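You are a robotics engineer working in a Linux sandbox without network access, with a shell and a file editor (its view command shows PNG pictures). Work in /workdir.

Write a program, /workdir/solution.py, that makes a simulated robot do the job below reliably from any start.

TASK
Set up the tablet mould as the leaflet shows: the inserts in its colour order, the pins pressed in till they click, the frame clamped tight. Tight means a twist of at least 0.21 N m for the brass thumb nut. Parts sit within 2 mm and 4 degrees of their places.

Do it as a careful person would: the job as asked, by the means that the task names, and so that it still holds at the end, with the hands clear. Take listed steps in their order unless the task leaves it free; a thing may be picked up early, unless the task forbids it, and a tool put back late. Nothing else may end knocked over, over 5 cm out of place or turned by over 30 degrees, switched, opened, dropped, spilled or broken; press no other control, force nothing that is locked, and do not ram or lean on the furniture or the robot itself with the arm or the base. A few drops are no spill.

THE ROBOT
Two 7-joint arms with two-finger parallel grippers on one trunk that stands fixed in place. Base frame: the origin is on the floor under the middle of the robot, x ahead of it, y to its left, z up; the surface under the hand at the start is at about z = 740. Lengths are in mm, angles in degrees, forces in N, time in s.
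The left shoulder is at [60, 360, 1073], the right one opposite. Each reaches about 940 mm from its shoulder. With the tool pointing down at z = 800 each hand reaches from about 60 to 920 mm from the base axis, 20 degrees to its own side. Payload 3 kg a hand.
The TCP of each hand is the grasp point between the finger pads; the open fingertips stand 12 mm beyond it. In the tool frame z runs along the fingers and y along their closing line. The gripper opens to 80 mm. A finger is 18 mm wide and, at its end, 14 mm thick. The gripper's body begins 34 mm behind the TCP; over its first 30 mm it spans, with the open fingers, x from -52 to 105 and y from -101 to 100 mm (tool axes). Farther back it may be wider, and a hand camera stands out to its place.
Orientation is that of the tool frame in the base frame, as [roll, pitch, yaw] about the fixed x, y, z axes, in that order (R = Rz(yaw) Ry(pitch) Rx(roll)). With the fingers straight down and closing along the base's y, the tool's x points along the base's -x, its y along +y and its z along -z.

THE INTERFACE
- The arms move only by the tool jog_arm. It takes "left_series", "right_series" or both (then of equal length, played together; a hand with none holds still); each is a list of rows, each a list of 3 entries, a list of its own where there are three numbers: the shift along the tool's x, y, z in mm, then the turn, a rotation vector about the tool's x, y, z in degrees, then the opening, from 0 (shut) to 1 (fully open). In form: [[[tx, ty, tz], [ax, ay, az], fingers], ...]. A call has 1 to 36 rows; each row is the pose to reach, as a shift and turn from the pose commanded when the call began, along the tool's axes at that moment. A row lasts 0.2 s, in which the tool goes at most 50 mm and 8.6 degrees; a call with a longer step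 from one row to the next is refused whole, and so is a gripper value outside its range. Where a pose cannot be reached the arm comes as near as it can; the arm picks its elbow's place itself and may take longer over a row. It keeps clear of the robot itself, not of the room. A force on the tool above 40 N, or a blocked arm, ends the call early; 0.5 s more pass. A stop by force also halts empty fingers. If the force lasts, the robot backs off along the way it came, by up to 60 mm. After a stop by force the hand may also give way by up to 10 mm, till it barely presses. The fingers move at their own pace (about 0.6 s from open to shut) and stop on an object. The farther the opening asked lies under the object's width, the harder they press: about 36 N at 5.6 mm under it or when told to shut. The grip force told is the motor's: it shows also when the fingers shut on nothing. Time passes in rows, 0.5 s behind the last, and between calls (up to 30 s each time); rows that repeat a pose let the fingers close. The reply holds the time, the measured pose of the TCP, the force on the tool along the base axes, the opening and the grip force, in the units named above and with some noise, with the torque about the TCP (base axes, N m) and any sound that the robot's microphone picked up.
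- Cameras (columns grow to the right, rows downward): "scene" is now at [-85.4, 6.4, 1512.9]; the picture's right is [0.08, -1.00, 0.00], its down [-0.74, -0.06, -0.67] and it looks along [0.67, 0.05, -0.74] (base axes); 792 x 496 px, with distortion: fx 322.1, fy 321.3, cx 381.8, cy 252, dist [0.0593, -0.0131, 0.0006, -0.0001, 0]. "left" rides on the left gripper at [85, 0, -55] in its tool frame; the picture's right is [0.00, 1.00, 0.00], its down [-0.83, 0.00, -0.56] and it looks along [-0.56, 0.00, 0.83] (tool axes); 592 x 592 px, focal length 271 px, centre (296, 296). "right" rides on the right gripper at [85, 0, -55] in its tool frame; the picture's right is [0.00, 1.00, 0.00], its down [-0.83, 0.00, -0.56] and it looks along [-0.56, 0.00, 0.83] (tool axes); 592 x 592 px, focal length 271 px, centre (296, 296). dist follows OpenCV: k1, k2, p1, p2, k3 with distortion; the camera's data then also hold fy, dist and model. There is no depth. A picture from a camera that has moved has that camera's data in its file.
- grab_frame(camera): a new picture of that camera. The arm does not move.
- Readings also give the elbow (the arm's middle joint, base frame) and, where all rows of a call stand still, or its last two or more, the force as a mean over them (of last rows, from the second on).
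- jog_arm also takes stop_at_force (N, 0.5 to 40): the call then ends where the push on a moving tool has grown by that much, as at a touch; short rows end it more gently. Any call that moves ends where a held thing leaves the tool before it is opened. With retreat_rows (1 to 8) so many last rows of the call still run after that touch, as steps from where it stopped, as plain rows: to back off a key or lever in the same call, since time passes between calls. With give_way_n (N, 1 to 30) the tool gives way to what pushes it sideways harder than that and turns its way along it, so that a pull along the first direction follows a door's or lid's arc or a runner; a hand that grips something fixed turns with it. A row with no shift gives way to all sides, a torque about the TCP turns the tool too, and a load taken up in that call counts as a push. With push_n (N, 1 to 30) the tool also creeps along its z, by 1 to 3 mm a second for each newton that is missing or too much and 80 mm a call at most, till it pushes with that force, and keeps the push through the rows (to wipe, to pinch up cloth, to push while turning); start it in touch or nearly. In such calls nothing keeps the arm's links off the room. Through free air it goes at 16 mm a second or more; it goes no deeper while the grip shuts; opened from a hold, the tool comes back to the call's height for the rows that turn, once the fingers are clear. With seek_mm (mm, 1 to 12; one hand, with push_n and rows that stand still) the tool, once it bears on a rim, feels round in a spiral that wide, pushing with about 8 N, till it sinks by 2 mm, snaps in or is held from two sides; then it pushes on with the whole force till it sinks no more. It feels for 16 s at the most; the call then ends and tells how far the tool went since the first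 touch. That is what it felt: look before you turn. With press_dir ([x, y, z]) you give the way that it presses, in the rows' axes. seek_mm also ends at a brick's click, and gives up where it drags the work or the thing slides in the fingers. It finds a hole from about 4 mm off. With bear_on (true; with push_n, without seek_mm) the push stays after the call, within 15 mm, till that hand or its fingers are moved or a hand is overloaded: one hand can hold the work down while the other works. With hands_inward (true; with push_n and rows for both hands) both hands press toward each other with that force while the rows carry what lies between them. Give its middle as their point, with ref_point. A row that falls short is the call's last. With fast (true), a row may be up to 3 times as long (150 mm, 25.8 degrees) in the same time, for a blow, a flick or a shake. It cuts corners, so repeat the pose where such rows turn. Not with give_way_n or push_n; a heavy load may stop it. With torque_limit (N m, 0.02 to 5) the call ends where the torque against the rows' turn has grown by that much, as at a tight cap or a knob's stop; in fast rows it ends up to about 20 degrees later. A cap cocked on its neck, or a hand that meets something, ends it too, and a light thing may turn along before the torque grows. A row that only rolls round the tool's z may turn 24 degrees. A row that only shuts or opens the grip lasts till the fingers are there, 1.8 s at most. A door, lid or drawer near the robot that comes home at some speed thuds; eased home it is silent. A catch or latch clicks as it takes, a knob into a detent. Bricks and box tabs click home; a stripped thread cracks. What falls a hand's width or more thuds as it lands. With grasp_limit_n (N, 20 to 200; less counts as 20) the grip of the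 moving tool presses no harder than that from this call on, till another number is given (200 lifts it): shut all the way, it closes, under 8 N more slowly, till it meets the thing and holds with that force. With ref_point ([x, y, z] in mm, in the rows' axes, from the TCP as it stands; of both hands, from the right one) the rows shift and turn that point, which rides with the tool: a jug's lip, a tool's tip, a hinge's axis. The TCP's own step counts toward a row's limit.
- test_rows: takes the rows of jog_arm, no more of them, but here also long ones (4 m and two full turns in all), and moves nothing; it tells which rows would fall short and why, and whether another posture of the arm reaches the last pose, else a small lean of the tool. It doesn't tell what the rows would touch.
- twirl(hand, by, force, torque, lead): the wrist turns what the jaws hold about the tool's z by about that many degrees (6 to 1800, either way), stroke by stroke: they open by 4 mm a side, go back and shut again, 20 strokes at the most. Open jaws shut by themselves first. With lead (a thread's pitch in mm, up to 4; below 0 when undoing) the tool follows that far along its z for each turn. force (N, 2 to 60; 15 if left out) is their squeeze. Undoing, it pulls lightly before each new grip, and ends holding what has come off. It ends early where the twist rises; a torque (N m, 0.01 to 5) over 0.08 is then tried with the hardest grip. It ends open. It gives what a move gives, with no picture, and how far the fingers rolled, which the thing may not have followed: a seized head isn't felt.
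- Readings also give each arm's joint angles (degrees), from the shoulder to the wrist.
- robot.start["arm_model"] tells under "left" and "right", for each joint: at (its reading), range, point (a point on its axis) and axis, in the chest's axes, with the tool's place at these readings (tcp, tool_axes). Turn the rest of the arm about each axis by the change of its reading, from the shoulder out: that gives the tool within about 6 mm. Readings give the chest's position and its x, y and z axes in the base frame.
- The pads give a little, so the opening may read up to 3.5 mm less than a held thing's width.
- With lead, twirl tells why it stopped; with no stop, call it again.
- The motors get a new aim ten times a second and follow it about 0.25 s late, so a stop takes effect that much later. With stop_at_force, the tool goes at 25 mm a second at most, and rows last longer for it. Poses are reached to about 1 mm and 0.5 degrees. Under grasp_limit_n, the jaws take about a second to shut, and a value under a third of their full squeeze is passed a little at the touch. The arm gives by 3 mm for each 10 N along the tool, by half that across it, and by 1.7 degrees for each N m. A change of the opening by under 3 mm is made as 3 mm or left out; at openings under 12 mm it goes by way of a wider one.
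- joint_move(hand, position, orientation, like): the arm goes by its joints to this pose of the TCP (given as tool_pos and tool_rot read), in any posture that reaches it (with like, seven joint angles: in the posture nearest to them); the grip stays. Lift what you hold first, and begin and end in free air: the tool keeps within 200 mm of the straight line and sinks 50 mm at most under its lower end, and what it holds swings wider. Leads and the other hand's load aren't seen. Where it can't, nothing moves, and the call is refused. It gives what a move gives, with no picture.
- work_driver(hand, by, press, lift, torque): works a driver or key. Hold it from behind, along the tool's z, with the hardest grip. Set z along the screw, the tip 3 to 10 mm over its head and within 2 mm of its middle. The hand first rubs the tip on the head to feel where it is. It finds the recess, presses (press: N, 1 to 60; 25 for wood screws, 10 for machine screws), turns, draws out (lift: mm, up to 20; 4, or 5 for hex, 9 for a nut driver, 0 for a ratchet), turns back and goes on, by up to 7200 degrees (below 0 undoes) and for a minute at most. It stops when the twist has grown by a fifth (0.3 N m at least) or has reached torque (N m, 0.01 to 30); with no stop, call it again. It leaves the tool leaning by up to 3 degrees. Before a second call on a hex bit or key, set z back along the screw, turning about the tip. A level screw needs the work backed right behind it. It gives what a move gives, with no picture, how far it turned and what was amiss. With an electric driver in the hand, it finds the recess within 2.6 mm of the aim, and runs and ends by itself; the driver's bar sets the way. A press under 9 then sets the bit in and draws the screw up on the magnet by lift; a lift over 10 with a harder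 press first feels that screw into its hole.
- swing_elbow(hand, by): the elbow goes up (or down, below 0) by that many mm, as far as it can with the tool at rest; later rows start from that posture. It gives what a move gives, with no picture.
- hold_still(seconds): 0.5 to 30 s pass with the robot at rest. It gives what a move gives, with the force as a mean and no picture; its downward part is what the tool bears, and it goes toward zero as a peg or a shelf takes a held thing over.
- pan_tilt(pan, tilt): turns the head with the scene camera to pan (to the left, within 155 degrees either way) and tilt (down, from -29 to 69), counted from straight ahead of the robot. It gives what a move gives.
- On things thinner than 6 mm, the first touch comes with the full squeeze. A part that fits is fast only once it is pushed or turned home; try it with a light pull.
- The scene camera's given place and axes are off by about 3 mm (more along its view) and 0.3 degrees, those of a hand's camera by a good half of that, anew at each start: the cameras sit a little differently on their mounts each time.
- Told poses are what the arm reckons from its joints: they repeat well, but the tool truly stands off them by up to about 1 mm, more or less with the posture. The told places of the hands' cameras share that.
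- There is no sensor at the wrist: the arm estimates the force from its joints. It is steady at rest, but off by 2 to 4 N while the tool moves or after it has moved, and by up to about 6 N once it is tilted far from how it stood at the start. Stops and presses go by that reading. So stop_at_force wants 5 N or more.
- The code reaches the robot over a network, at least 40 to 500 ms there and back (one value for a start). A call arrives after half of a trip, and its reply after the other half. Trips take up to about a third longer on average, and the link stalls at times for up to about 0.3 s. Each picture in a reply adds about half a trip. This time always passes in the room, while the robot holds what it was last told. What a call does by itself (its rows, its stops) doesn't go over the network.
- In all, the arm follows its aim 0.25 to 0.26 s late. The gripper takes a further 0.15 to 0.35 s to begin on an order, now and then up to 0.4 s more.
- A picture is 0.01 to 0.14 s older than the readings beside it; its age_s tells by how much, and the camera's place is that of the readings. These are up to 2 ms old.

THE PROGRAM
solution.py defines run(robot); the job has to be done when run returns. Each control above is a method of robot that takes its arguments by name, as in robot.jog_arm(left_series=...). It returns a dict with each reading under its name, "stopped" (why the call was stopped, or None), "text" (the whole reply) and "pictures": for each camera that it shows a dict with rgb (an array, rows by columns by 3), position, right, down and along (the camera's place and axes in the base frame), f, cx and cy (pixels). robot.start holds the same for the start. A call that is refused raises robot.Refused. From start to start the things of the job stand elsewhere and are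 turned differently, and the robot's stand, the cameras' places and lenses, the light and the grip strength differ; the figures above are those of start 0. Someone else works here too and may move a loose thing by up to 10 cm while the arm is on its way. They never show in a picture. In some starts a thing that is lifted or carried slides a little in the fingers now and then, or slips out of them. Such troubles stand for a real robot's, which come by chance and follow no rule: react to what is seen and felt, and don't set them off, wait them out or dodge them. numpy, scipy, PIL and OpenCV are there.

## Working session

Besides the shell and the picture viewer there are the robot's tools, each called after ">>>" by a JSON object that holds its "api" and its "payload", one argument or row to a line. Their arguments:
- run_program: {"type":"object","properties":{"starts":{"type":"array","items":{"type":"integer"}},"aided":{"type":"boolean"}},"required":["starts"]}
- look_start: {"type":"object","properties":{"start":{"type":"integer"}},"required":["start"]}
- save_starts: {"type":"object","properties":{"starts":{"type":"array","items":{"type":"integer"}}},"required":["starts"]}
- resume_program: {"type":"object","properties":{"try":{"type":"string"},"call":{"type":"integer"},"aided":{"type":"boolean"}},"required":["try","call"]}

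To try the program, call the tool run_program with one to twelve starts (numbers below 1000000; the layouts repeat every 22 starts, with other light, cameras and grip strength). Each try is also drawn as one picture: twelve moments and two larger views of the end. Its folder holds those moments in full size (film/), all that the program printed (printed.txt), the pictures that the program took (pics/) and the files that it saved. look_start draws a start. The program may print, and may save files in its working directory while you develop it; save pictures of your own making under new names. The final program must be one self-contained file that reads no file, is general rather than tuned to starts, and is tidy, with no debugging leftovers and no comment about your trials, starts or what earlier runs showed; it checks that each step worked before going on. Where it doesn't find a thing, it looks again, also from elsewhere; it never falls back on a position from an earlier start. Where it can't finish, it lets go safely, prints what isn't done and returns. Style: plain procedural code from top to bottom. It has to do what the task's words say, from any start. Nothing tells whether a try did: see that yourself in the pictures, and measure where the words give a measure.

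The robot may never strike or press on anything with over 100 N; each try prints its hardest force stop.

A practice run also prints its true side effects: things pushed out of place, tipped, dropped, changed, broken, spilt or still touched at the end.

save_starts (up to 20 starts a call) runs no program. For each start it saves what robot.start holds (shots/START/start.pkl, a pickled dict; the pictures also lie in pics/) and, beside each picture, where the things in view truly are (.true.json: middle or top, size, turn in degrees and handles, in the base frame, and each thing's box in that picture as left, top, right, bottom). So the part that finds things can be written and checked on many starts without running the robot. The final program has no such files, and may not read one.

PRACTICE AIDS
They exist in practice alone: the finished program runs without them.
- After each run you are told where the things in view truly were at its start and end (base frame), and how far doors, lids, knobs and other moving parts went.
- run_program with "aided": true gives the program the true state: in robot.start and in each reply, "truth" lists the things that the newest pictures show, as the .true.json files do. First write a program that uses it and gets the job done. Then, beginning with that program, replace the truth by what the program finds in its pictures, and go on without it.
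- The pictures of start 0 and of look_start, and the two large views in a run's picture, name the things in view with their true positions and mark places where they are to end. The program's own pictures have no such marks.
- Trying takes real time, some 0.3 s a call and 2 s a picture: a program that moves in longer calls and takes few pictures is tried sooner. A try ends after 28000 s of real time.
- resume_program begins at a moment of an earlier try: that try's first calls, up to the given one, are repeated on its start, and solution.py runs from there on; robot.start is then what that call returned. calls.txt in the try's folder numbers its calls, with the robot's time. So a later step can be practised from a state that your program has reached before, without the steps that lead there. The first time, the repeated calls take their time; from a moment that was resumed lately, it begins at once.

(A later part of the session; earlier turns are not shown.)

```bash
cd /workdir; ls; ls dev; wc dev/p*.py; cat dev/p1.py
```

```text
a.png
all.txt
b.png
dev
m0.png
m1.png
pics
runs
shots
solution.py
start0
data.py
e1.py
e2.py
e3.py
e4.py
e5.py
e6.py
e7.py
geo.py
lib0.py
mont.py
p1.py
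p2.py
p3.py
s1.py
  412  2302 17735 dev/p1.py
  136   826  5994 dev/p2.py
  330  1836 14083 dev/p3.py
  878  4964 37812 total
"""Set up the tablet mould: inserts, core pins, clamp frame, thumb nuts.

Lengths are in mm and angles in degrees. A thing is a dict with its kind, its
centre p and its axes R in the base frame. Things are found by fitting their
outlines to the pictures of the hand cameras.
"""
import itertools

import cv2
import numpy as np
from scipy.spatial.transform import Rotation

TABLE = 740.0
UP = np.array([0.0, 0.0, 1.0])
SIDE = {'left': 1, 'right': -1}
OTHER = {'left': 'right', 'right': 'left'}
# Hue and saturation against a grey table.
TINT = {'red': (8, 0.6), 'pink': (-9, 0.36), 'blue': (206, 0.36), 'green': (109, 0.3),
        'purple': (273, 0.25), 'brass': (41, 0.5), 'wood': (31, 0.36)}
COLOURS = ('pink', 'blue', 'green', 'purple')

# Length, width and height. The x axis of an insert or the carrier points to the pin holes,
# that of a pin from its head to its tip.
SIZE = {'carrier': (99, 335, 22), 'frame': (86, 326, 10), 'block': (45, 160, 20),
        'insert': (74, 52, 18), 'nut': (28, 28, 16), 'pin': (52, 15, 15)}
POCKETS = (102, 34, -34, -102)
POCKET_DEPTH = 8
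HOLE = 18
STUDS = (152, -152)
# Heights above the middle of the carrier.
STUD_TOP = 44
PIN_SEAT = 21

state = {}


# ---------------------------------------------------------------- geometry

def turn(axis, angle):
    return Rotation.from_euler(axis, angle, degrees=True).as_matrix()


def rotvec(R):
    return Rotation.from_matrix(R).as_rotvec(degrees=True)


def matrix(vector):
    return Rotation.from_rotvec(vector, degrees=True).as_matrix()


def norm(v):
    return np.linalg.norm(v, axis=-1)


def heading(v):
    return np.degrees(np.arctan2(v[1], v[0]))


def wrap(angle):
    return (angle + 180) % 360 - 180


def grid(*axes):
    return np.stack(np.meshgrid(*axes, indexing='ij'), -1).astype(float)


def points(thing, local):
    return thing['p'] + np.asarray(local, float) @ thing['R'].T


def lying(kind, xy, yaw, colour=None):
    """A thing that lies flat on the table."""
    return {'kind': kind, 'colour': colour, 'R': turn('z', yaw),
            'p': np.array([xy[0], xy[1], TABLE + SIZE[kind][2] / 2])}


def oblong(length, width, y=0.0, corner=0.0):
    """Corners of a rectangle, anticlockwise, with points along its sides."""
    a, b = length / 2, width / 2
    ends = np.array([[a, corner - b], [a, b - corner], [a - corner, b], [corner - a, b],
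                     [-a, b - corner], [-a, corner - b], [corner - a, -b], [a - corner, -b]])
    sides = [np.linspace(p, q, int(np.ceil(norm(q - p) / 20)), endpoint=False)
             for p, q in zip(ends, np.roll(ends, -1, 0))]
    return np.vstack(sides) + [0, y]


def ring(radius, count, x=0.0, y=0.0):
    angle = (np.arange(count) + 0.5) * 2 * np.pi / count
    return np.stack([x + radius * np.cos(angle), y + radius * np.sin(angle)], -1)


def level(loop, z):
    return np.column_stack([loop, np.broadcast_to(z, len(loop))])


def prism(loop, low, high):
    return np.vstack([level(loop, low), level(loop, high)])


OUTLINE = {'carrier': oblong(99.5, 335, corner=3), 'frame': oblong(86, 326, corner=3),
           'block': oblong(45, 160, corner=2), 'insert': oblong(74, 52, corner=1.5),
           'nut': ring(13.8, 20)}
WINDOWS = [oblong(66.5, 46, y)[::-1] for y in POCKETS]
RIMS = [oblong(77.5, 56, y)[::-1] for y in POCKETS]
PIN_HEAD = prism(ring(7.5, 20), -26, -12)[:, [2, 0, 1]]
PIN_STEM = ((-10, 13, 4.5), (15, 25, 3.0))
PIN_TIP = 26
# Edges of one open finger pad as the hand's camera sees them, in the tool frame.
PAD = np.array([[[9.2, 48.5, 8.5], [9.2, 41, 8.5]], [[-8.2, 39.7, -1.6], [-8.2, 39.7, -5.6]],
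                [[-8.2, 41, -6.4], [-8.2, 47, -6.4]], [[9.2, 49.1, -5], [9.2, 49.1, 7.4]]])
PADS = np.vstack([PAD, PAD[:, ::-1] * [1, -1, 1]])


# ---------------------------------------------------------------- pictures

def project(view, P):
    d = (P - view['C']) @ view['M'].T
    return view['c'] + view['f'] * d[..., :2] / np.maximum(d[..., 2:], 1.0)


def rays(view, uv):
    d = (np.asarray(uv, float) - view['c']) / view['f']
    return np.concatenate([d, np.ones_like(d[..., :1])], -1) @ view['M']


def on_plane(view, uv, z):
    d = rays(view, uv)
    return view['C'] + d * (z - view['C'][2]) / np.minimum(d[..., 2:], -0.01)


def sample(image, uv):
    """Values of an image at a list or a table of pixels; 0 outside."""
    table = np.atleast_2d(np.clip(uv[..., 0], -9, 9999)), np.atleast_2d(np.clip(uv[..., 1], -9, 9999))
    values = cv2.remap(image, table[0].astype(np.float32), table[1].astype(np.float32), cv2.INTER_LINEAR)
    return values.reshape(uv.shape[:-1] + image.shape[2:])


def hide(view, solid):
    hull = cv2.convexHull(np.clip(project(view, solid), -5000, 5000).astype(np.int32))
    cv2.fillConvexPoly(view['free'], hull, 0)
    cv2.polylines(view['free'], [hull], True, 0, 5)


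def make_view(picture, hand, p, R, opening):
    """A picture with its camera, balanced to a grey table, and the pixels that the hand leaves free."""
    image = cv2.GaussianBlur(picture['rgb'].astype(np.float32), (0, 0), 0.8)
    view = {'hand': hand, 'p': p, 'R': R, 'f': picture['f'], 'channels': {},
            'c': np.array([picture['cx'], picture['cy']]) - 0.5,
            'C': np.array(picture['position']) + R @ state['mount'].get(hand, np.zeros(3)),
            'M': np.array([picture[key] for key in ('right', 'down', 'along')], float),
            'free': np.zeros(image.shape[:2], np.float32)}
    view['free'][4:500, 4:-4] = 1
    for side in (1, -1):
        for y, z in (((-1, 15), (-10, 10)), ((5, 21), (-20, 0)), ((7, 28), (-40, -18))):
            hide(view, points(view, grid((-11, 11), side * (opening / 2 + np.array(y)), z).reshape(-1, 3)))
    if hand not in state['gain']:
        state['gain'][hand] = 128 / table_colour(view, image)
    view['image'] = image * state['gain'][hand].astype(np.float32)
    return view


def table_colour(view, image):
    """The most common grey in the working area."""
    uv = project(view, grid(np.arange(520, 800, 5), np.arange(-400, 400, 5), [TABLE]).reshape(-1, 3))
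    rgb = sample(image, uv)[sample(view['free'], uv) > 0.9]
    rgb = rgb[(np.ptp(rgb, axis=1) < 0.25 * rgb.max(1)) & (rgb.max(1) > 60)]
    warmth = np.log(rgb[:, 0] / rgb[:, 2])
    mode = np.percentile(warmth, 30)
    for _ in range(5):
        near = abs(warmth - mode) < 0.025
        mode = warmth[near].mean()
    return np.median(rgb[near], 0)


def channel(view, name):
    """How light or dark each pixel is, or how strongly it shows a named colour."""
    if name not in view['channels']:
        r, g, b = cv2.split(view['image'])
        if name in TINT:
            hue, saturation = TINT[name]
            chroma = (r - (g + b) / 2 + 0.866j * (g - b)) * np.exp(-1j * np.radians(hue)) / saturation
            values = np.maximum(chroma.real - 1.5 * abs(chroma.imag), 0) * 6 / np.sqrt(view['image'].max(2) + 15)
        else:
            values = (r + g + b) / (-3 if name == 'dark' else 3)
        view['channels'][name] = values.astype(np.float32)
    return view['channels'][name]


def coloured(view, name, share):
    """Mask of the pixels that have at least this share of a colour's saturation."""
    return (channel(view, name) > share * 6 * np.sqrt(view['image'].max(2) + 15)) & (view['free'] > 0)


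def blobs(mask, least=6):
    count, labels, stats, _ = cv2.connectedComponentsWithStats(mask.astype(np.uint8))
    return [np.argwhere(labels == k)[:, ::-1].astype(float) for k in range(1, count) if stats[k, 4] >= least]


# ---------------------------------------------------------------- outlines and their fit

def closed(loop):
    return loop, np.roll(loop, -1, 0)


def hull_edges(view, solid):
    order = cv2.convexHull(project(view, solid).astype(np.float32), clockwise=True, returnPoints=False)
    return closed(solid[order[:, 0]])


def wall_edges(thing, view, loop):
    """Silhouette of upright walls: the foot of those that face the camera, the top of the others."""
    a, b = closed(loop)
    along, eye = b - a, ((view['C'] - thing['p']) @ thing['R'])[:2] - a
    z = np.sign(along[:, 0] * eye[:, 1] - along[:, 1] * eye[:, 0]) * SIZE[thing['kind']][2] / 2
    return points(thing, level(a, z)), points(thing, level(b, z))


def pin_axes(pin, view):
    side = np.cross(view['C'] - pin['p'], pin['R'][:, 0])
    return pin['R'][:, 0], side / norm(side)


def stem_slant(pin, view):
    """The angle between a pin's axis and the streaks of light on its stem, and how clear they are."""
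    axis, side = pin_axes(pin, view)
    slant, clear = 0.0, 1.0
    for start, end, radius in PIN_STEM:
        at = grid(np.arange(start, end, 0.5), np.arange(-radius - 1, radius + 1.1, 0.5))
        uv = project(view, pin['p'] + at @ np.array([axis, side]))
        along, across = np.gradient(sample(channel(view, 'light'), uv))
        seen = (sample(view['free'], uv) > 0.9) & (sample(channel(view, 'red'), uv) < 8)
        weight = seen * across / (np.hypot(along, across) + 4) * (abs(along) < 0.6 * abs(across) + 1)
        slant, clear = slant - (weight * along).sum(), clear + (weight * across).sum()
    return np.degrees(slant / clear), clear


def edges(thing, view):
    """The edges that a thing shows: (starts, ends), channel, whether the channel falls outward."""
    kind = thing['kind']
    if kind == 'pad':
        return [((points(thing, PADS[:, 0]), points(thing, PADS[:, 1])), 'dark', True)]
    if kind == 'pin':
        axis, side = pin_axes(thing, view)
        lines = np.array([[thing['p'] + axis * s + side * r * sign for s in (a, b)]
                          for a, b, r in PIN_STEM for sign in (1, -1)])
        return [(hull_edges(view, points(thing, PIN_HEAD)), 'red', True),
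                ((lines[:, 0], lines[:, 1]), 'light', False)]
    top = SIZE[kind][2] / 2
    if kind == 'frame':
        return [(wall_edges(thing, view, loop), 'dark', True) for loop in [OUTLINE[kind]] + WINDOWS]
    if kind != 'carrier':
        return [(hull_edges(view, points(thing, prism(OUTLINE[kind], -top, top))), thing['colour'], True)]
    found = [(closed(points(thing, level(OUTLINE[kind], top))), 'light', True)]
    if thing.get('framed'):
        return found + [(wall_edges(frame_seat(thing), view, OUTLINE['frame']), 'dark', True)]
    for k, y in enumerate(POCKETS):
        if k in thing.get('filled', {}):
            found += edges(insert_seat(thing, k, thing['filled'][k]), view)
        else:
            A, B = wall_edges(thing, view, RIMS[k])
            upper = A[:, 2] > thing['p'][2]
            hole = level(ring(3.1, 12, HOLE, y), top - POCKET_DEPTH - 1.5)
            found += [((A[upper], B[upper]), 'light', False), (closed(points(thing, hole)), 'dark', True)]
    return found


def probe(thing, view, reach, rough=True):
    """Points on the visible edges, their normals in the picture, and the contrast across them."""
    steps = np.arange(-reach - 1, reach + 1.01, 0.5)
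    found = []
    for (A, B), name, signed in edges(thing, view):
        if not (signed or rough):
            continue
        along = project(view, B) - project(view, A)
        length = np.clip(norm(along), 1e-6, 90)
        ends = np.cumsum(length)
        at = np.arange(1, length.sum(), 2.5)
        if len(at) == 0:
            continue
        k = np.searchsorted(ends, at)
        P = B[k] + (A - B)[k] * ((ends[k] - at) / length[k])[:, None]
        normal = along[k, ::-1] * [-1, 1] / np.maximum(norm(along[k]), 1e-6)[:, None]
        across = project(view, P)[:, None] + steps[:, None] * normal[:, None]
        seen = sample(view['free'], across).min(1) > 0.9
        values = sample(channel(view, name), across)
        fall = (values[:, :-4] - values[:, 4:]) / (16 if name == 'light' else 32)
        found.append((P[seen], normal[seen], (fall if signed else abs(fall))[seen], seen))
    return [np.concatenate(part) for part in zip(*found)] if found else None


def match(thing, views):
    """Share of a thing's visible outline that the pictures confirm; 0 if little of it is in view."""
    hits = []
    for view in views:
        found = probe(thing, view, 0.5)
        if found and found[3].mean() > 0.3:
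            hits.append(np.clip(found[2].max(1), 0, 1))
    return np.concatenate(hits).mean() if hits else 0.0


FLAT = (50, 50, 0.3, 0.05, 0.05, 50)


def fit(thing, views, slack=FLAT, reaches=(8, 6, 4, 3, 2, 2)):
    """Move a thing onto its edges in the pictures.

    slack tells how far it may be off along and about its own axes, reaches how many pixels
    away each round looks for the edges.
    """
    thing, moved = dict(thing), np.zeros(6)
    stiffness = np.diag(1 / np.array(slack, float) ** 2)
    for reach in reaches:
        H, g = stiffness.copy(), -stiffness @ moved
        for view in views:
            if thing['kind'] == 'pin':
                slant, clear = stem_slant(thing, view)
                J = np.append(np.zeros(3), np.cross(*pin_axes(thing, view)) @ thing['R'])
                H += np.outer(J, J) * clear / 8000
                g += J * slant * clear / 8000
            found = probe(thing, view, reach, rough=thing['kind'] != 'pin')
            if not found or len(found[0]) == 0:
                continue
            P, normal, fall, _ = found
            offsets = np.arange(-reach, reach + 0.01, 0.5)
            weights = np.maximum(fall * np.exp(-0.5 * (offsets / reach) ** 2), 1e-6)
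            best = offsets[weights.argmax(1)]
            weights = np.maximum(fall, 1e-6) ** 3 * (abs(offsets - best[:, None]) <= 1)
            gap = weights @ offsets / weights.sum(1)
            trust = np.clip(fall.max(1), 0, 1) ** 2 / (1 + (2 * gap / reach) ** 2) ** 2 / 4
            d = (P - view['C']) @ view['M'].T
            pull = np.column_stack([normal, -(normal * d[:, :2]).sum(1) / d[:, 2]]) * view['f'] / d[:, 2:]
            pull = pull @ view['M'] @ thing['R']
            J = np.hstack([pull, np.radians(np.cross((P - thing['p']) @ thing['R'], pull))])
            H += J.T @ (J * trust[:, None])
            g += J.T @ (gap * trust)
        step = np.linalg.solve(H, g)
        moved += step
        thing['p'] = thing['p'] + thing['R'] @ step[:3]
        thing['R'] = thing['R'] @ matrix(step[3:])
    thing['match'] = match(thing, views)
    return thing


def best_of(things):
    return max(things, key=lambda thing: thing['match'], default=None)


def scan(thing, view, yaws, size=256, cell=3.0):
    """The likeliest places of a large thing around where it is given, by correlating edge directions."""
    z = thing['p'][2] + SIZE[thing['kind']][2] / 2
    span = (np.arange(size) - size // 2) * cell
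    uv = project(view, grid(thing['p'][0] + span, thing['p'][1] + span, [z])[:, :, 0])
    free = cv2.erode(sample(view['free'], uv), np.ones((3, 3))) > 0.9
    if thing['kind'] == 'carrier' and not thing.get('framed'):
        free &= cv2.erode(sample(channel(view, 'light'), uv), np.ones((5, 5))) > 55
    spectra, places = {}, []
    for yaw in yaws:
        total = 0
        turned = dict(thing, R=turn('z', yaw))
        kernels = {}
        for (A, B), name, signed in edges(turned, view):
            a, b = ((on_plane(view, project(view, P), z) - thing['p'])[:, :2] / cell for P in (A, B))
            at = np.round(np.linspace(a, b, 8, endpoint=False)).astype(int) % size
            along = (b - a) @ [1, 1j]
            inward = 1j * along / np.maximum(abs(along), 1e-6)
            kernel = kernels.setdefault((name, signed), np.zeros((size, size), complex))
            np.add.at(kernel, (at[..., 0], at[..., 1]), abs(along) * inward ** (2 - signed))
        for (name, signed), kernel in kernels.items():
            if (name, signed) not in spectra:
                dx, dy = np.gradient(cv2.GaussianBlur(sample(channel(view, name), uv), (0, 0), 0.7))
                slope = (dx + 1j * dy) / (np.hypot(dx, dy) + 4) * free
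                spectra[name, signed] = np.fft.fft2(slope ** (2 - signed))
            total = total + spectra[name, signed] * np.conj(np.fft.fft2(kernel))
        score = np.fft.ifft2(total).real
        i, j = np.unravel_index(score.argmax(), score.shape)
        places.append((score[i, j], dict(turned, p=thing['p'] + [span[i], span[j], 0])))
    return [place for _, place in sorted(places, key=lambda pair: -pair[0])[:4]]


# ---------------------------------------------------------------- where the parts belong

def insert_seat(carrier, k, colour):
    height = SIZE['carrier'][2] / 2 + SIZE['insert'][2] / 2 - POCKET_DEPTH
    return {'kind': 'insert', 'colour': colour, 'R': carrier['R'], 'p': points(carrier, [0, POCKETS[k], height])}


def frame_seat(carrier):
    height = SIZE['carrier'][2] / 2 + SIZE['insert'][2] - POCKET_DEPTH + SIZE['frame'][2] / 2
    return {'kind': 'frame', 'colour': None, 'R': carrier['R'], 'p': points(carrier, [0, 0, height])}


def pin_seat(carrier, k):
    return {'kind': 'pin', 'colour': 'red', 'R': carrier['R'] @ turn('y', 90),
            'p': points(carrier, [HOLE, POCKETS[k], PIN_SEAT])}


def nut_seat(carrier, k, gap=0):
    height = (SIZE['frame'][2] + SIZE['nut'][2]) / 2 + gap
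    return {'kind': 'nut', 'colour': 'brass', 'R': carrier['R'], 'p': points(frame_seat(carrier), [0, STUDS[k], height])}


def stud_top(carrier, k):
    return points(carrier, [0, STUDS[k], STUD_TOP])


def mount_error(view):
    """How far the camera sits off its told place, judged by the open finger pads."""
    view = dict(view, free=np.ones_like(view['free']))
    pads = {'kind': 'pad', 'p': view['p'], 'R': view['R']}
    starts = [dict(pads, p=points(pads, [x, y, x])) for x in (-2.5, 0, 2.5) for y in (-2.5, 0, 2.5)]
    pads = best_of(fit(start, [view], (4, 4, 4, 1e-3, 1e-3, 1e-3), (8, 6, 4, 3, 2, 2)) for start in starts)
    return (view['p'] - pads['p']) @ view['R'], pads['match']
```

```bash
cd /workdir; cat dev/p2.py
```

```text
# ---------------------------------------------------------------- finding things

LOOSE_PIN = (20, 20, 20, 1, 30, 30)


def spots(view, colour, share, z):
    """Patches of a colour: their pixels, their place at height z and their apparent area in mm2."""
    found = []
    for blob in blobs(coloured(view, colour, share)):
        middle = blob.mean(0)
        ray, p = rays(view, middle), on_plane(view, middle, z)
        if ray[2] < -0.25 * norm(ray) and 330 < p[0] < 1080 and abs(p[1]) < 640:
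            found.append((blob, p, len(blob) * (norm(p - view['C']) / view['f']) ** 2 / norm(ray) ** 3))
    return found


def blob_hue(view, blob):
    r, g, b = sample(view['image'], blob).mean(0)
    return heading([r - (g + b) / 2, 0.866 * (g - b)])


def distinct(things, spacing, place=lambda thing: thing['p']):
    """The best matches among those that stand for the same thing."""
    kept = []
    for thing in sorted(things, key=lambda thing: -thing['match']):
        if all(norm(place(thing) - place(other)) > spacing for other in kept):
            kept.append(thing)
    return kept


def find_large(thing, views):
    """The carrier, the frame or the pin block, anywhere around the place given."""
    found = []
    for view in views:
        for place in scan(thing, view, np.arange(-90, 90, 3) + heading(thing['R'][:, 0])):
            found.append(fit(place, [view]))
    found += [dict(place, R=place['R'] @ turn('z', 180)) for place in found if thing['kind'] == 'carrier']
    found = [dict(place, match=match(place, views)) for place in found]
    return fit(best_of(found), views, reaches=(5, 3, 2, 2))


def find_inserts(views, colour):
    found = []
    for view in views:
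        for blob, p, area in spots(view, colour, 0.5, TABLE + 12):
            if 1200 < area < 6500:
                starts = [fit(lying('insert', p, yaw, colour), [view], reaches=(10, 6, 4, 2))
                          for yaw in range(0, 180, 30)]
                found.append(fit(best_of(starts), views, reaches=(4, 3, 2)))
    return distinct(found, 40)


def hole_sign(insert, view):
    """Positive if the insert's pin hole shows at its +x end, negative if at the other."""
    depth = []
    for x in (HOLE, -HOLE):
        inside, around = (sample(channel(view, insert['colour']), project(view, points(insert, level(loop, z))))
                          for loop, z in ((ring(1.2, 6, x), -7), (ring(6.5, 12, x), -5)))
        depth.append(1 - inside.mean() / max(np.percentile(around, 30), 1))
    return depth[0] - depth[1]


def find_nuts(views):
    found = []
    for view in views:
        for blob, p, area in spots(view, 'brass', 0.7, TABLE + 11):
            if 180 < area < 1100 and blob_hue(view, blob) > 35.5:
                found.append(fit(lying('nut', p, 0, 'brass'), views, (50, 50, 0.3, 0.05, 0.05, 0.05)))
    return distinct(found, 20)


def pin_at(head, yaw, slope):
    R = turn('z', yaw) @ turn('y', -slope)
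    return {'kind': 'pin', 'colour': 'red', 'R': R, 'p': head + 19 * R[:, 0]}


def head_of(pin):
    return points(pin, [-19, 0, 0])


def head_rays(view):
    """Lines of sight to the red pin heads; a patch large enough for two gives three."""
    found = []
    for blob, p, area in spots(view, 'red', 0.55, TABLE + 8):
        if 50 < area < 750 and blob_hue(view, blob) > 3:
            middle = blob.mean(0)
            found.append(middle)
            if area > 330:
                along = (blob - middle) @ np.linalg.svd(blob - middle, full_matrices=False)[2][0]
                found += [blob[along > 0].mean(0), blob[along <= 0].mean(0)]
    return [ray / norm(ray) for ray in (rays(view, uv) for uv in found)]


def find_pins(views, near=None):
    """Lying pins; with near, only those within 90 mm of that place."""
    sights = [(view['C'], ray) for view in views for ray in head_rays(view)]
    heads = []
    for (c1, d1), (c2, d2) in itertools.combinations(sights, 2):
        if norm(c1 - c2) > 20 and norm(np.cross(d1, d2)) > 0.15:
            t = np.linalg.lstsq(np.column_stack([d1, -d2]), c2 - c1, rcond=None)[0]
            a, b = c1 + t[0] * d1, c2 + t[1] * d2
            if norm(a - b) < 3 + 0.008 * t.max() and TABLE + 1 < (a + b)[2] / 2 < TABLE + 45:
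                heads.append((a + b) / 2)
    heads += [c + d * (TABLE + 8 - c[2]) / d[2] for c, d in sights]
    found, tried = [], []
    for head in heads:
        if any(norm(head - other) < 6 for other in tried) or (near is not None and norm(head - near) > 90):
            continue
        tried.append(head)
        starts = [pin_at(head, yaw, slope) for yaw in range(0, 360, 8) for slope in (-6.5, 9)]
        starts = sorted(starts, key=lambda pin: -match(pin, views))[:4]
        found.append(best_of(fit(pin, views, (5, 5, 5, 1, 8, 20), (4, 3, 2, 2)) for pin in starts))
    return distinct(found, 11, head_of)


def read_order(view, carrier):
    """The colours from left to right in the leaflet's pictures of the filled mould."""
    marks = []
    for colour in COLOURS:
        for blob in blobs(coloured(view, colour, 0.42), 12):
            ray = rays(view, blob.mean(0))
            p = view['C'] + ray * (carrier['p'][0] + 150 - view['C'][0]) / max(ray[0], 0.01)
            if p[2] > TABLE + 5 and abs(p[1] - carrier['p'][1]) < 300 and len(blob) < 2500:
                marks.append((colour, blob.mean(0), len(blob), p[1]))
    votes = {}
    for row in itertools.product(*([mark for mark in marks if mark[0] == colour] for colour in COLOURS)):
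        row = sorted(row, key=lambda mark: -mark[3])
        steps, sizes = np.diff([mark[1] for mark in row], axis=0), np.array([mark[2] for mark in row])
        pitch = norm(steps.mean(0))
        if (norm(steps - steps.mean(0)).max() < 0.25 * pitch and pitch < 3 * np.sqrt(sizes.mean())
                and sizes.max() < 2.5 * sizes.min()):
            order = tuple(mark[0] for mark in row)
            votes[order] = votes.get(order, 0) + sizes.sum()
    return max(votes, key=votes.get, default=None)
```

```bash
cd /workdir; cat dev/p3.py; cat dev/data.py; cat /tmp/hdr.py
```

```text
# ---------------------------------------------------------------- room for the hands

MAP_CORNER = np.array([300, -700])
MAP_SIZE = (900, 1400)
SHOULDER = np.array([60, 360, 1073])
DOWN = np.diag([-1.0, 1.0, -1.0])
# Palm, the box on its back, the camera and the wrist, in the tool frame.
HAND_BODY = np.vstack([part.reshape(-1, 3) for part in (
    grid((-22, -8, 8, 22), np.linspace(-100, 100, 15), (-35, -100)),
    grid((-52, -40), (-25, -8, 8, 25), (-42, -80)),
    grid((40, 56, 73, 85, 97, 109), (-20, -7, 7, 20), (-45, -83)),
    prism(ring(65, 16), -230, -150))])


def map_surroundings(views, things):
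    """Heights of what is not part of the job, and where the table is.

    Standing leaflets show as paper that no picture sees through; they rise from their front edge.
    """
    cells = grid(*(start + 2 + np.arange(0, size, 4) for start, size in zip(MAP_CORNER, MAP_SIZE)), [TABLE])[:, :, 0]
    bare = np.zeros(cells.shape[:2], bool)
    paper, clutter = ~bare, ~bare
    for view in views:
        image = cv2.GaussianBlur(view['image'], (0, 0), 1.2)
        uv = project(view, cells)
        rgb, seen = sample(image, uv), sample(view['free'], uv) > 0.9
        warmth = (rgb[..., 0] - rgb[..., 2]) / (rgb[..., 0] + rgb[..., 2] + 1)
        grey = np.ptp(rgb, axis=2) < 0.2 * rgb.max(2)
        bare |= seen & grey & (warmth < 0.03)
        paper &= ~seen | (grey & (warmth > 0.03))
        uv = project(view, cells + 10 * UP)
        rgb = sample(image, uv)
        clutter &= (sample(view['free'], uv) < 0.9) | (np.ptp(rgb, axis=2) > 0.25 * rgb.max(2))
    carrier = next(thing for thing in things if thing['kind'] == 'carrier')
    paper &= (cells[..., 0] > carrier['p'][0]) & (abs((cells - carrier['p']) @ carrier['R'])[..., :2] > (55, 175)).any(2)
    paper = cv2.morphologyEx(paper.astype(np.uint8), cv2.MORPH_OPEN, np.ones((13, 13)))
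    heights = np.minimum(12 * np.cumsum(np.maximum.accumulate(paper), 0), 275).astype(np.float32)
    known = np.array([(head_of(thing) if thing['kind'] == 'pin' else thing['p'])[:2] for thing in things])
    for blob in blobs(clutter.T & (heights.T == 0), 25):
        if len(blob) < 250 and norm(MAP_CORNER + 4 * blob[:, None] - known).min() > 12:
            heights[tuple(blob.astype(int).T)] = 22
    table = cv2.morphologyEx(cv2.morphologyEx(bare.astype(np.uint8), cv2.MORPH_OPEN, np.ones((7, 7))),
                             cv2.MORPH_CLOSE, np.ones((31, 31)))
    state['surroundings'], state['table'] = (np.kron(layer, np.ones((4, 4), np.float32))
                                             for layer in (heights + TABLE, table))


def seated_parts(carrier):
    """What the carrier holds."""
    parts = [insert_seat(carrier, k, colour) for k, colour in carrier['filled'].items()]
    parts += [pin_seat(carrier, k) for k in carrier['pinned']]
    parts += [frame_seat(carrier)] * carrier['framed']
    return parts + [nut_seat(carrier, k, 4) for k in carrier['nuts']]


def solid(thing):
    """Points that span a thing."""
    if thing['kind'] == 'pin':
        return points(thing, np.vstack([PIN_HEAD, prism(ring(4.5, 6), 14, PIN_TIP)[:, [2, 0, 1]]]))
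    top = SIZE[thing['kind']][2] / 2
    return points(thing, prism(OUTLINE[thing['kind']], -top, top))


def height_map(without=None):
    """Heights on a 1 mm grid: as they are, and spread by 8 mm for the bulky parts of the hand."""
    carrier = state['carrier']
    shapes = [(stud_top(carrier, k)[2], [ring(4.5, 8, *stud_top(carrier, k)[:2])]) for k in range(2)]
    for thing in [carrier] + seated_parts(carrier) + [thing for thing in state['loose'] if thing is not without]:
        if thing['kind'] == 'pin':
            for first, last, radius in ((-26, -19, 7.5), (-19, -12, 7.5), (-12, 1, 4.5), (1, 14, 4.5), (14, 26, 3)):
                part = points(thing, prism(ring(radius, 12), first, last)[:, [2, 0, 1]])
                shapes.append((part[:, 2].max(), [cv2.convexHull(part[:, :2].astype(np.float32))[:, 0]]))
        elif thing['kind'] == 'frame':
            shapes.append((solid(thing)[:, 2].max(),
                           [points(thing, level(loop, 0))[:, :2] for loop in [OUTLINE['frame']] + WINDOWS]))
        else:
            part = solid(thing)
            shapes.append((part[:, 2].max(), [cv2.convexHull(part[:, :2].astype(np.float32))[:, 0]]))
    heights = np.zeros(MAP_SIZE, np.float32)
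    for z, loops in sorted(shapes, key=lambda shape: shape[0]):
        cv2.fillPoly(heights, [np.round(16 * (loop - MAP_CORNER)[:, ::-1]).astype(np.int32) for loop in loops],
                     float(z), shift=4)
    heights = np.maximum(heights, state['surroundings'])
    return heights, cv2.dilate(heights, np.ones((17, 17)))


def headroom(heights, P):
    """How far the lowest of these points stays above what lies under it."""
    cell = np.clip(np.round(P[:, :2] - MAP_CORNER).astype(int), 0, np.array(MAP_SIZE) - 1)
    return (P[:, 2] - heights[cell[:, 0], cell[:, 1]]).min()


def finger_room(room, p, R, width, opening, margin):
    """Headroom of the fingers, grown by a margin, on their way from an opening down to a width."""
    inner, outer = width / 2 + 1, opening / 2 + margin
    across = np.linspace(-9 - margin, 9 + margin, 7)
    finger = np.vstack([grid(across, np.linspace(inner, outer + 14, 9), [12]).reshape(-1, 3),
                        grid(across, [inner, outer + 8, outer + 16], [-6]).reshape(-1, 3),
                        grid(across, [outer + 21], [-20]).reshape(-1, 3)])
    return headroom(room[0], p + np.vstack([finger, finger * [1, -1, 1]]) @ R.T)


def body_clear(room, p, R):
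    return headroom(room[1], p + HAND_BODY @ R.T) > 6


def attitude(yaw, lean=0, roll=0):
    """Fingers down. At yaw 0 the camera is on the robot's side; a positive lean lowers it."""
    return turn('z', yaw) @ DOWN @ turn('y', -lean) @ turn('x', roll)


def tilt_and_yaw(R):
    axis = np.cross(-UP, R[:, 2])
    tilt = axis / max(norm(axis), 1e-9) * np.degrees(np.arctan2(norm(axis), -R[2, 2]))
    return tilt, heading((matrix(-tilt) @ R @ DOWN)[:, 0])


def from_shoulder(hand, p):
    return p - SHOULDER * [1, SIDE[hand], 1]


def wrist_middle(hand, p, R):
    """The yaw at which the last joint stands in the middle of its range."""
    return heading(from_shoulder(hand, p - 210 * R[:, 2])) - 45 * SIDE[hand]


def spare_reach(hand, p, R):
    arm = from_shoulder(hand, p - 210 * R[:, 2])
    along = arm @ R[:, 2]
    return 719 - np.hypot(along, norm(arm - along * R[:, 2]) - 88)


def strain(hand, p, R):
    """0 for an easy pose, more near the arm's limits, inf beyond them."""
    reach = spare_reach(hand, p, R)
    roll = abs(wrap(tilt_and_yaw(R)[1] - wrist_middle(hand, p, R)))
    if reach < 4 or roll > 157:
        return np.inf
    return max(0, 30 - reach) / 3 + max(0, roll - 135) / 4 + roll / 100


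# ---------------------------------------------------------------- moving

TRANSIT = 860.0


def command(control, **arguments):
    state['reply'] = getattr(state['robot'], control)(**arguments)
    return state['reply']


def pose(hand):
    reply = state['reply']
    return (np.array(reply[hand + '_tool_pos'], float),
            Rotation.from_euler('xyz', reply[hand + '_tool_rot'], degrees=True).as_matrix())


def way(hand, goals, step=45.0, swing=8.0):
    """Poses from the present one through the goals, turning the way that the wrist allows."""
    p0, R0 = pose(hand)
    tilt0, yaw0 = tilt_and_yaw(R0)
    wrist = wrist_middle(hand, p0, R0) + SIDE[hand] * (state['reply'][hand + '_joint angles'][6] + 45)
    yaw0 = wrist + wrap(yaw0 - wrist)
    poses = []
    for p1, R1 in goals:
        tilt1, yaw1 = tilt_and_yaw(R1)
        middle = wrist_middle(hand, p1, R1)
        yaw1 = yaw0 + wrap(yaw1 - yaw0) if abs(wrap(yaw1 - yaw0)) < 15 else middle + wrap(yaw1 - middle)
        count = int(np.ceil(max(norm(p1 - p0) / step, np.hypot(norm(tilt1 - tilt0), yaw1 - yaw0) / swing, 1)))
        poses += [(p0 + (p1 - p0) * t, matrix(tilt0 + (tilt1 - tilt0) * t) @ attitude(yaw0 + (yaw1 - yaw0) * t))
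                  for t in np.arange(1, count + 1) / count]
        p0, tilt0, yaw0 = p1, tilt1, yaw1
    return poses


def series(hand, poses):
    p0, R0 = pose(hand)
    return {hand + '_series': [[((p - p0) @ R0).tolist(), rotvec(R0.T @ R).tolist(), state['opening'][hand] / 80]
                               for p, R in poses]}


def in_reach(hand, *goals):
    reply = state['robot'].test_rows(**series(hand, way(hand, goals, 200, 40)))
    return 'fall short' not in reply['text']


def follow(hand, poses, **options):
    """Go through the poses; tells whether no stop came between."""
    poses = poses + poses[-1:]
    for first in range(0, len(poses), 36):
        if command('jog_arm', **series(hand, poses[first:first + 36]), **options)['stopped']:
            return False
    return True


def move(hand, *goals, step=45.0):
    """Go through the goals in free air and come to rest at the last."""
    p, R = goals[-1]
    for _ in range(3):
        if not follow(hand, way(hand, goals, step)):
            raise RuntimeError(f"the {hand} hand was stopped: {state['reply']['stopped']}")
        off, turned = norm(pose(hand)[0] - p), norm(rotvec(pose(hand)[1].T @ R))
        if off < 1.2 and turned < 1:
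            return
        goals = goals[-1:]
    if off > 3 or turned > 2:
        raise RuntimeError(f'the {hand} hand falls short by {off:.0f} mm and {turned:.0f} degrees')


def at_height(p, z):
    return np.array([p[0], p[1], z])


def rise(hand, z=TRANSIT):
    p, R = pose(hand)
    if p[2] < z - 2:
        move(hand, (at_height(p, z), R), step=25)


def travel(hand, p, R):
    """Go up, across and down to a pose, drawing back from tall things on the way."""
    room = height_map()
    p0, R0 = pose(hand)
    first, last = at_height(p0, max(p0[2], TRANSIT)), at_height(p, max(p[2], TRANSIT))
    load = state['held'].get(hand)
    body = np.vstack([HAND_BODY, grid([0], (-50, 0, 50), [12])[0, :, 0]] + ([solid(load)] if load else []))
    for back in (0, 50, 100, 150, 220):
        across = [(first, R0), (first - [back, 0, 0], R0), (last - [back, 0, 0], R), (last, R)]
        if back == 0:
            across = across[::3]
        poses = [(q, S) for q, S in way(hand, across, 20) if min(norm((q - p0)[:2]), norm((q - p)[:2])) > 15
                 or min(norm(rotvec(S.T @ R0)), norm(rotvec(S.T @ R))) > 5]
        if all(headroom(room[1], q + body @ S.T) > 5 and spare_reach(hand, q, S) > 0 for q, S in poses):
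            break
    goals = across[int(p0[2] > TRANSIT - 2):]
    move(hand, *goals, *([(p, R)] if p[2] < TRANSIT else []))


def park(hand):
    p = np.array([400.0, 500 * SIDE[hand], 940])
    if norm(pose(hand)[0] - p) > 20:
        travel(hand, p, attitude(0))


def lower(hand, p, R, force=10):
    """Come down gently; tells whether the hand got there without meeting anything."""
    near = way(hand, [(p + 8 * UP, R)], 5) if pose(hand)[0][2] > p[2] + 9 else []
    last = [(p + z * UP, R) for z in np.arange(min(6, pose(hand)[0][2] - p[2] - 2), 0, -2)]
    return follow(hand, near + last + [(p, R)], stop_at_force=force) or pose(hand)[0][2] < p[2] + 1.5


def set_fingers(hand, opening):
    """Open or shut the fingers; gives the width at which they stand."""
    state['opening'][hand] = float(np.clip(opening, 0, 80))
    return command('jog_arm', **series(hand, [pose(hand)]))[hand + '_gripper_width']


def push_down(hand, force, rows=6, **options):
    """Press straight down, then take the strain off the arm. Gives the height reached and what was heard."""
    down = (-UP @ pose(hand)[1]).tolist()
    reply = command('jog_arm', **series(hand, [pose(hand)] * rows), push_n=force, press_dir=down, **options)
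    p, R = pose(hand)
    load = reply[hand + '_contact_force'][2]
    if load > 8:
        command('jog_arm', **series(hand, [(p + 0.25 * (load - 3) * UP, R)] * 2))
    return p[2], str(reply.get('heard', ''))


# ---------------------------------------------------------------- looking

def held_thing(hand):
    """What a hand holds, in the base frame."""
    p, R = pose(hand)
    thing = state['held'][hand]
    return dict(thing, p=p + R @ thing['p'], R=R @ thing['R'])


def hold(hand, thing):
    p, R = pose(hand)
    state['held'][hand] = dict(thing, p=(thing['p'] - p) @ R, R=R.T @ thing['R'])


def look(hand):
    picture = state['robot'].grab_frame(camera=hand)['pictures'][hand]
    return make_view(picture, hand, *pose(hand), state['reply'][hand + '_gripper_width'])


def masked(view, things):
    """The view without the pixels that these things cover."""
    view = dict(view, free=view['free'].copy())
    for thing in things:
        hide(view, solid(thing))
    return view


def look_at(hand, target, swing=0, height=TRANSIT):
    """A close picture of a place, from as nearly above it as reach and room allow."""
    room = height_map()
    outward = from_shoulder(hand, target) * [1, 1, 0]
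    R = attitude(heading(outward) / 2 + swing)
    for back in range(0, 400, 15):
        p = at_height(target - 15 * R[:, 0] - back * outward / norm(outward), height)
        if spare_reach(hand, p, R) > 15 and body_clear(room, p, R) and finger_room(room, p, R, 0, 80, 8) > 10:
            break
    if hand not in state['held']:
        state['opening'][hand] = 80
    travel(hand, p, R)
    return look(hand)


def nearest_hand(p):
    return min(SIDE, key=lambda hand: norm(from_shoulder(hand, p)))


def overview(shift):
    """Pictures of the whole table from both hands, taken above the leaflets."""
    views = []
    for hand in SIDE:
        rise(hand)
    for stops in (((430, 420), (430, -120)), ((450, 130), (470, -370))):
        for hand in ('left', 'right')[::1 if stops[0][1] > 300 else -1]:
            x, y = stops[hand == 'right']
            if hand not in state['held']:
                state['opening'][hand] = 80
            move(hand, (np.array([x + shift[0], y + shift[1], 1010.0]), attitude(shift[2], 15)))
        for hand in SIDE:
            views.append(masked(look(hand), [held_thing(hand)] if hand in state['held'] else []))
    return views
import glob, pickle, json, numpy as np
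from PIL import Image
from scipy.spatial.transform import Rotation as Rot
def survey(s, run='013'):
    d=f'/workdir/runs/{run}_start{s}/'
    M=pickle.load(open(d+'meta.pkl','rb')); F=sorted(glob.glob(d+'pics/*.png'))[3:]
    out=[]
    for m,f in zip(M,F):
        if m['cam']=='scene': continue
        m['rgb']=np.array(Image.open(f).convert('RGB')); m['file']=f; out.append(m)
    return out
def shots(s):
    st=pickle.load(open(f'/workdir/shots/{s}/start.pkl','rb')); out=[]
    for h in ('left','right'):
        m=dict(st['pictures'][h]); m['cam']=h; m['opening']=80; m['tag']='start'
        m['tool']=(np.array(st[h+'_tool_pos']),Rot.from_euler('xyz',st[h+'_tool_rot'],degrees=True).as_matrix())
        t=json.load(open(f'/workdir/shots/{s}/pics/000_{h}.true.json')); m['truth']=t if isinstance(t,list) else t.get('things',t)
        m['file']=f'/workdir/shots/{s}/pics/000_{h}.png'; out.append(m)
    return out
SURVEY=[0,2,7,8,12,15,16,21]
NAMES={'carrier':('carrier',None),'clamp':('frame',None),'pin block':('block','wood'),'arched':('insert','pink'),'pointed':('insert','blue'),'oval':('insert','green'),'oblong':('insert','purple'),'thumb nut':('nut','brass'),'core pin':('pin','red')}
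def true_things(truth):
    out=[]
    for t in truth:
        if 'yaw' not in t: continue
        for k,(kind,col) in NAMES.items():
            if k in t['name'] and 'leaflet' not in t['name']:
                p=np.array(t['centre'],float)
                if kind=='carrier': p[2]=751
                out.append({'kind':kind,'colour':col,'p':p,'R':Rot.from_euler('z',t['yaw']+90,degrees=True).as_matrix(),'tilt':t.get('tilt')})
    return out
def draw(P,v,thing,im,o=(0,0),s=1,col=(255,0,0)):
    import cv2
    for (A,B),n,sg in P.edges(thing,v):
        for a,b in zip(P.project(v,A),P.project(v,B)):
            if max(abs(a).max(),abs(b).max())<2000: cv2.line(im,tuple(((a+0.5-o)*s).astype(int).tolist()),tuple(((b+0.5-o)*s).astype(int).tolist()),col,1)
def views(P,s,run='013'):
    ms=survey(s,run); P.state['gain']={}; P.state['mount']={}
    for h in P.SIDE:
        P.state['mount'][h]=np.median([P.mount_error(P.make_view(m,h,*m['tool'],80))[0] for m in [m for m in ms if m['cam']==h][:3]],0)
    vs=[]
    for m in ms:
        v=P.make_view(m,m['cam'],*m['tool'],m['opening']); v['tag']=m['tag']; v['truth']=true_things(m['truth']); v['raw']=m['truth']; vs.append(v)
    return vs
import sys,os,time; sys.path.insert(0,'/workdir/dev')
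os.system('cat /workdir/dev/p[1-9].py > /tmp/pp.py'); sys.path.insert(0,'/tmp')
from data import *; import pp; from pp import *
np.set_printoptions(precision=1,suppress=True,linewidth=170)
def err(t,T):
    c=[u for u in T if u['kind']==t['kind'] and u['colour']==t['colour']]
    if not c: return 'NO %s %.2f'%(t['p'],t['match'])
    u=min(c,key=lambda u:norm(u['p']-t['p'])); d=norm(u['p']-t['p'])
    a=wrap(heading(t['R'][:,0])-heading(u['R'][:,0])); a=a if t['kind']=='carrier' else (a+90)%180-90
    if t['kind']=='pin': a=np.degrees(np.arcsin(t['R'][2,0]))-(u['tilt']-90)
    return ('%.1f'%d if d<15 else 'FALSE%s'%t['p'][:2].round())+('/%.1f'%a if t['kind']!='nut' else '')+'(%.2f)'%t['match']
def crop(v,t,things,r=45,S=240):
    c=project(v,t['p']); rad=v['f']*r/((t['p']-v['C'])@v['M'][2]); o=c-rad; s=S/(2*rad)
    im=cv2.warpAffine(np.clip(v['image'],0,255).astype(np.uint8),np.array([[s,0,-(o[0]-.5)*s-.5],[0,s,-(o[1]-.5)*s-.5]]),(S,S),flags=cv2.INTER_CUBIC)
    for u in things: draw(pp,v,u,im,o,s,(0,255,0))
    return im
```

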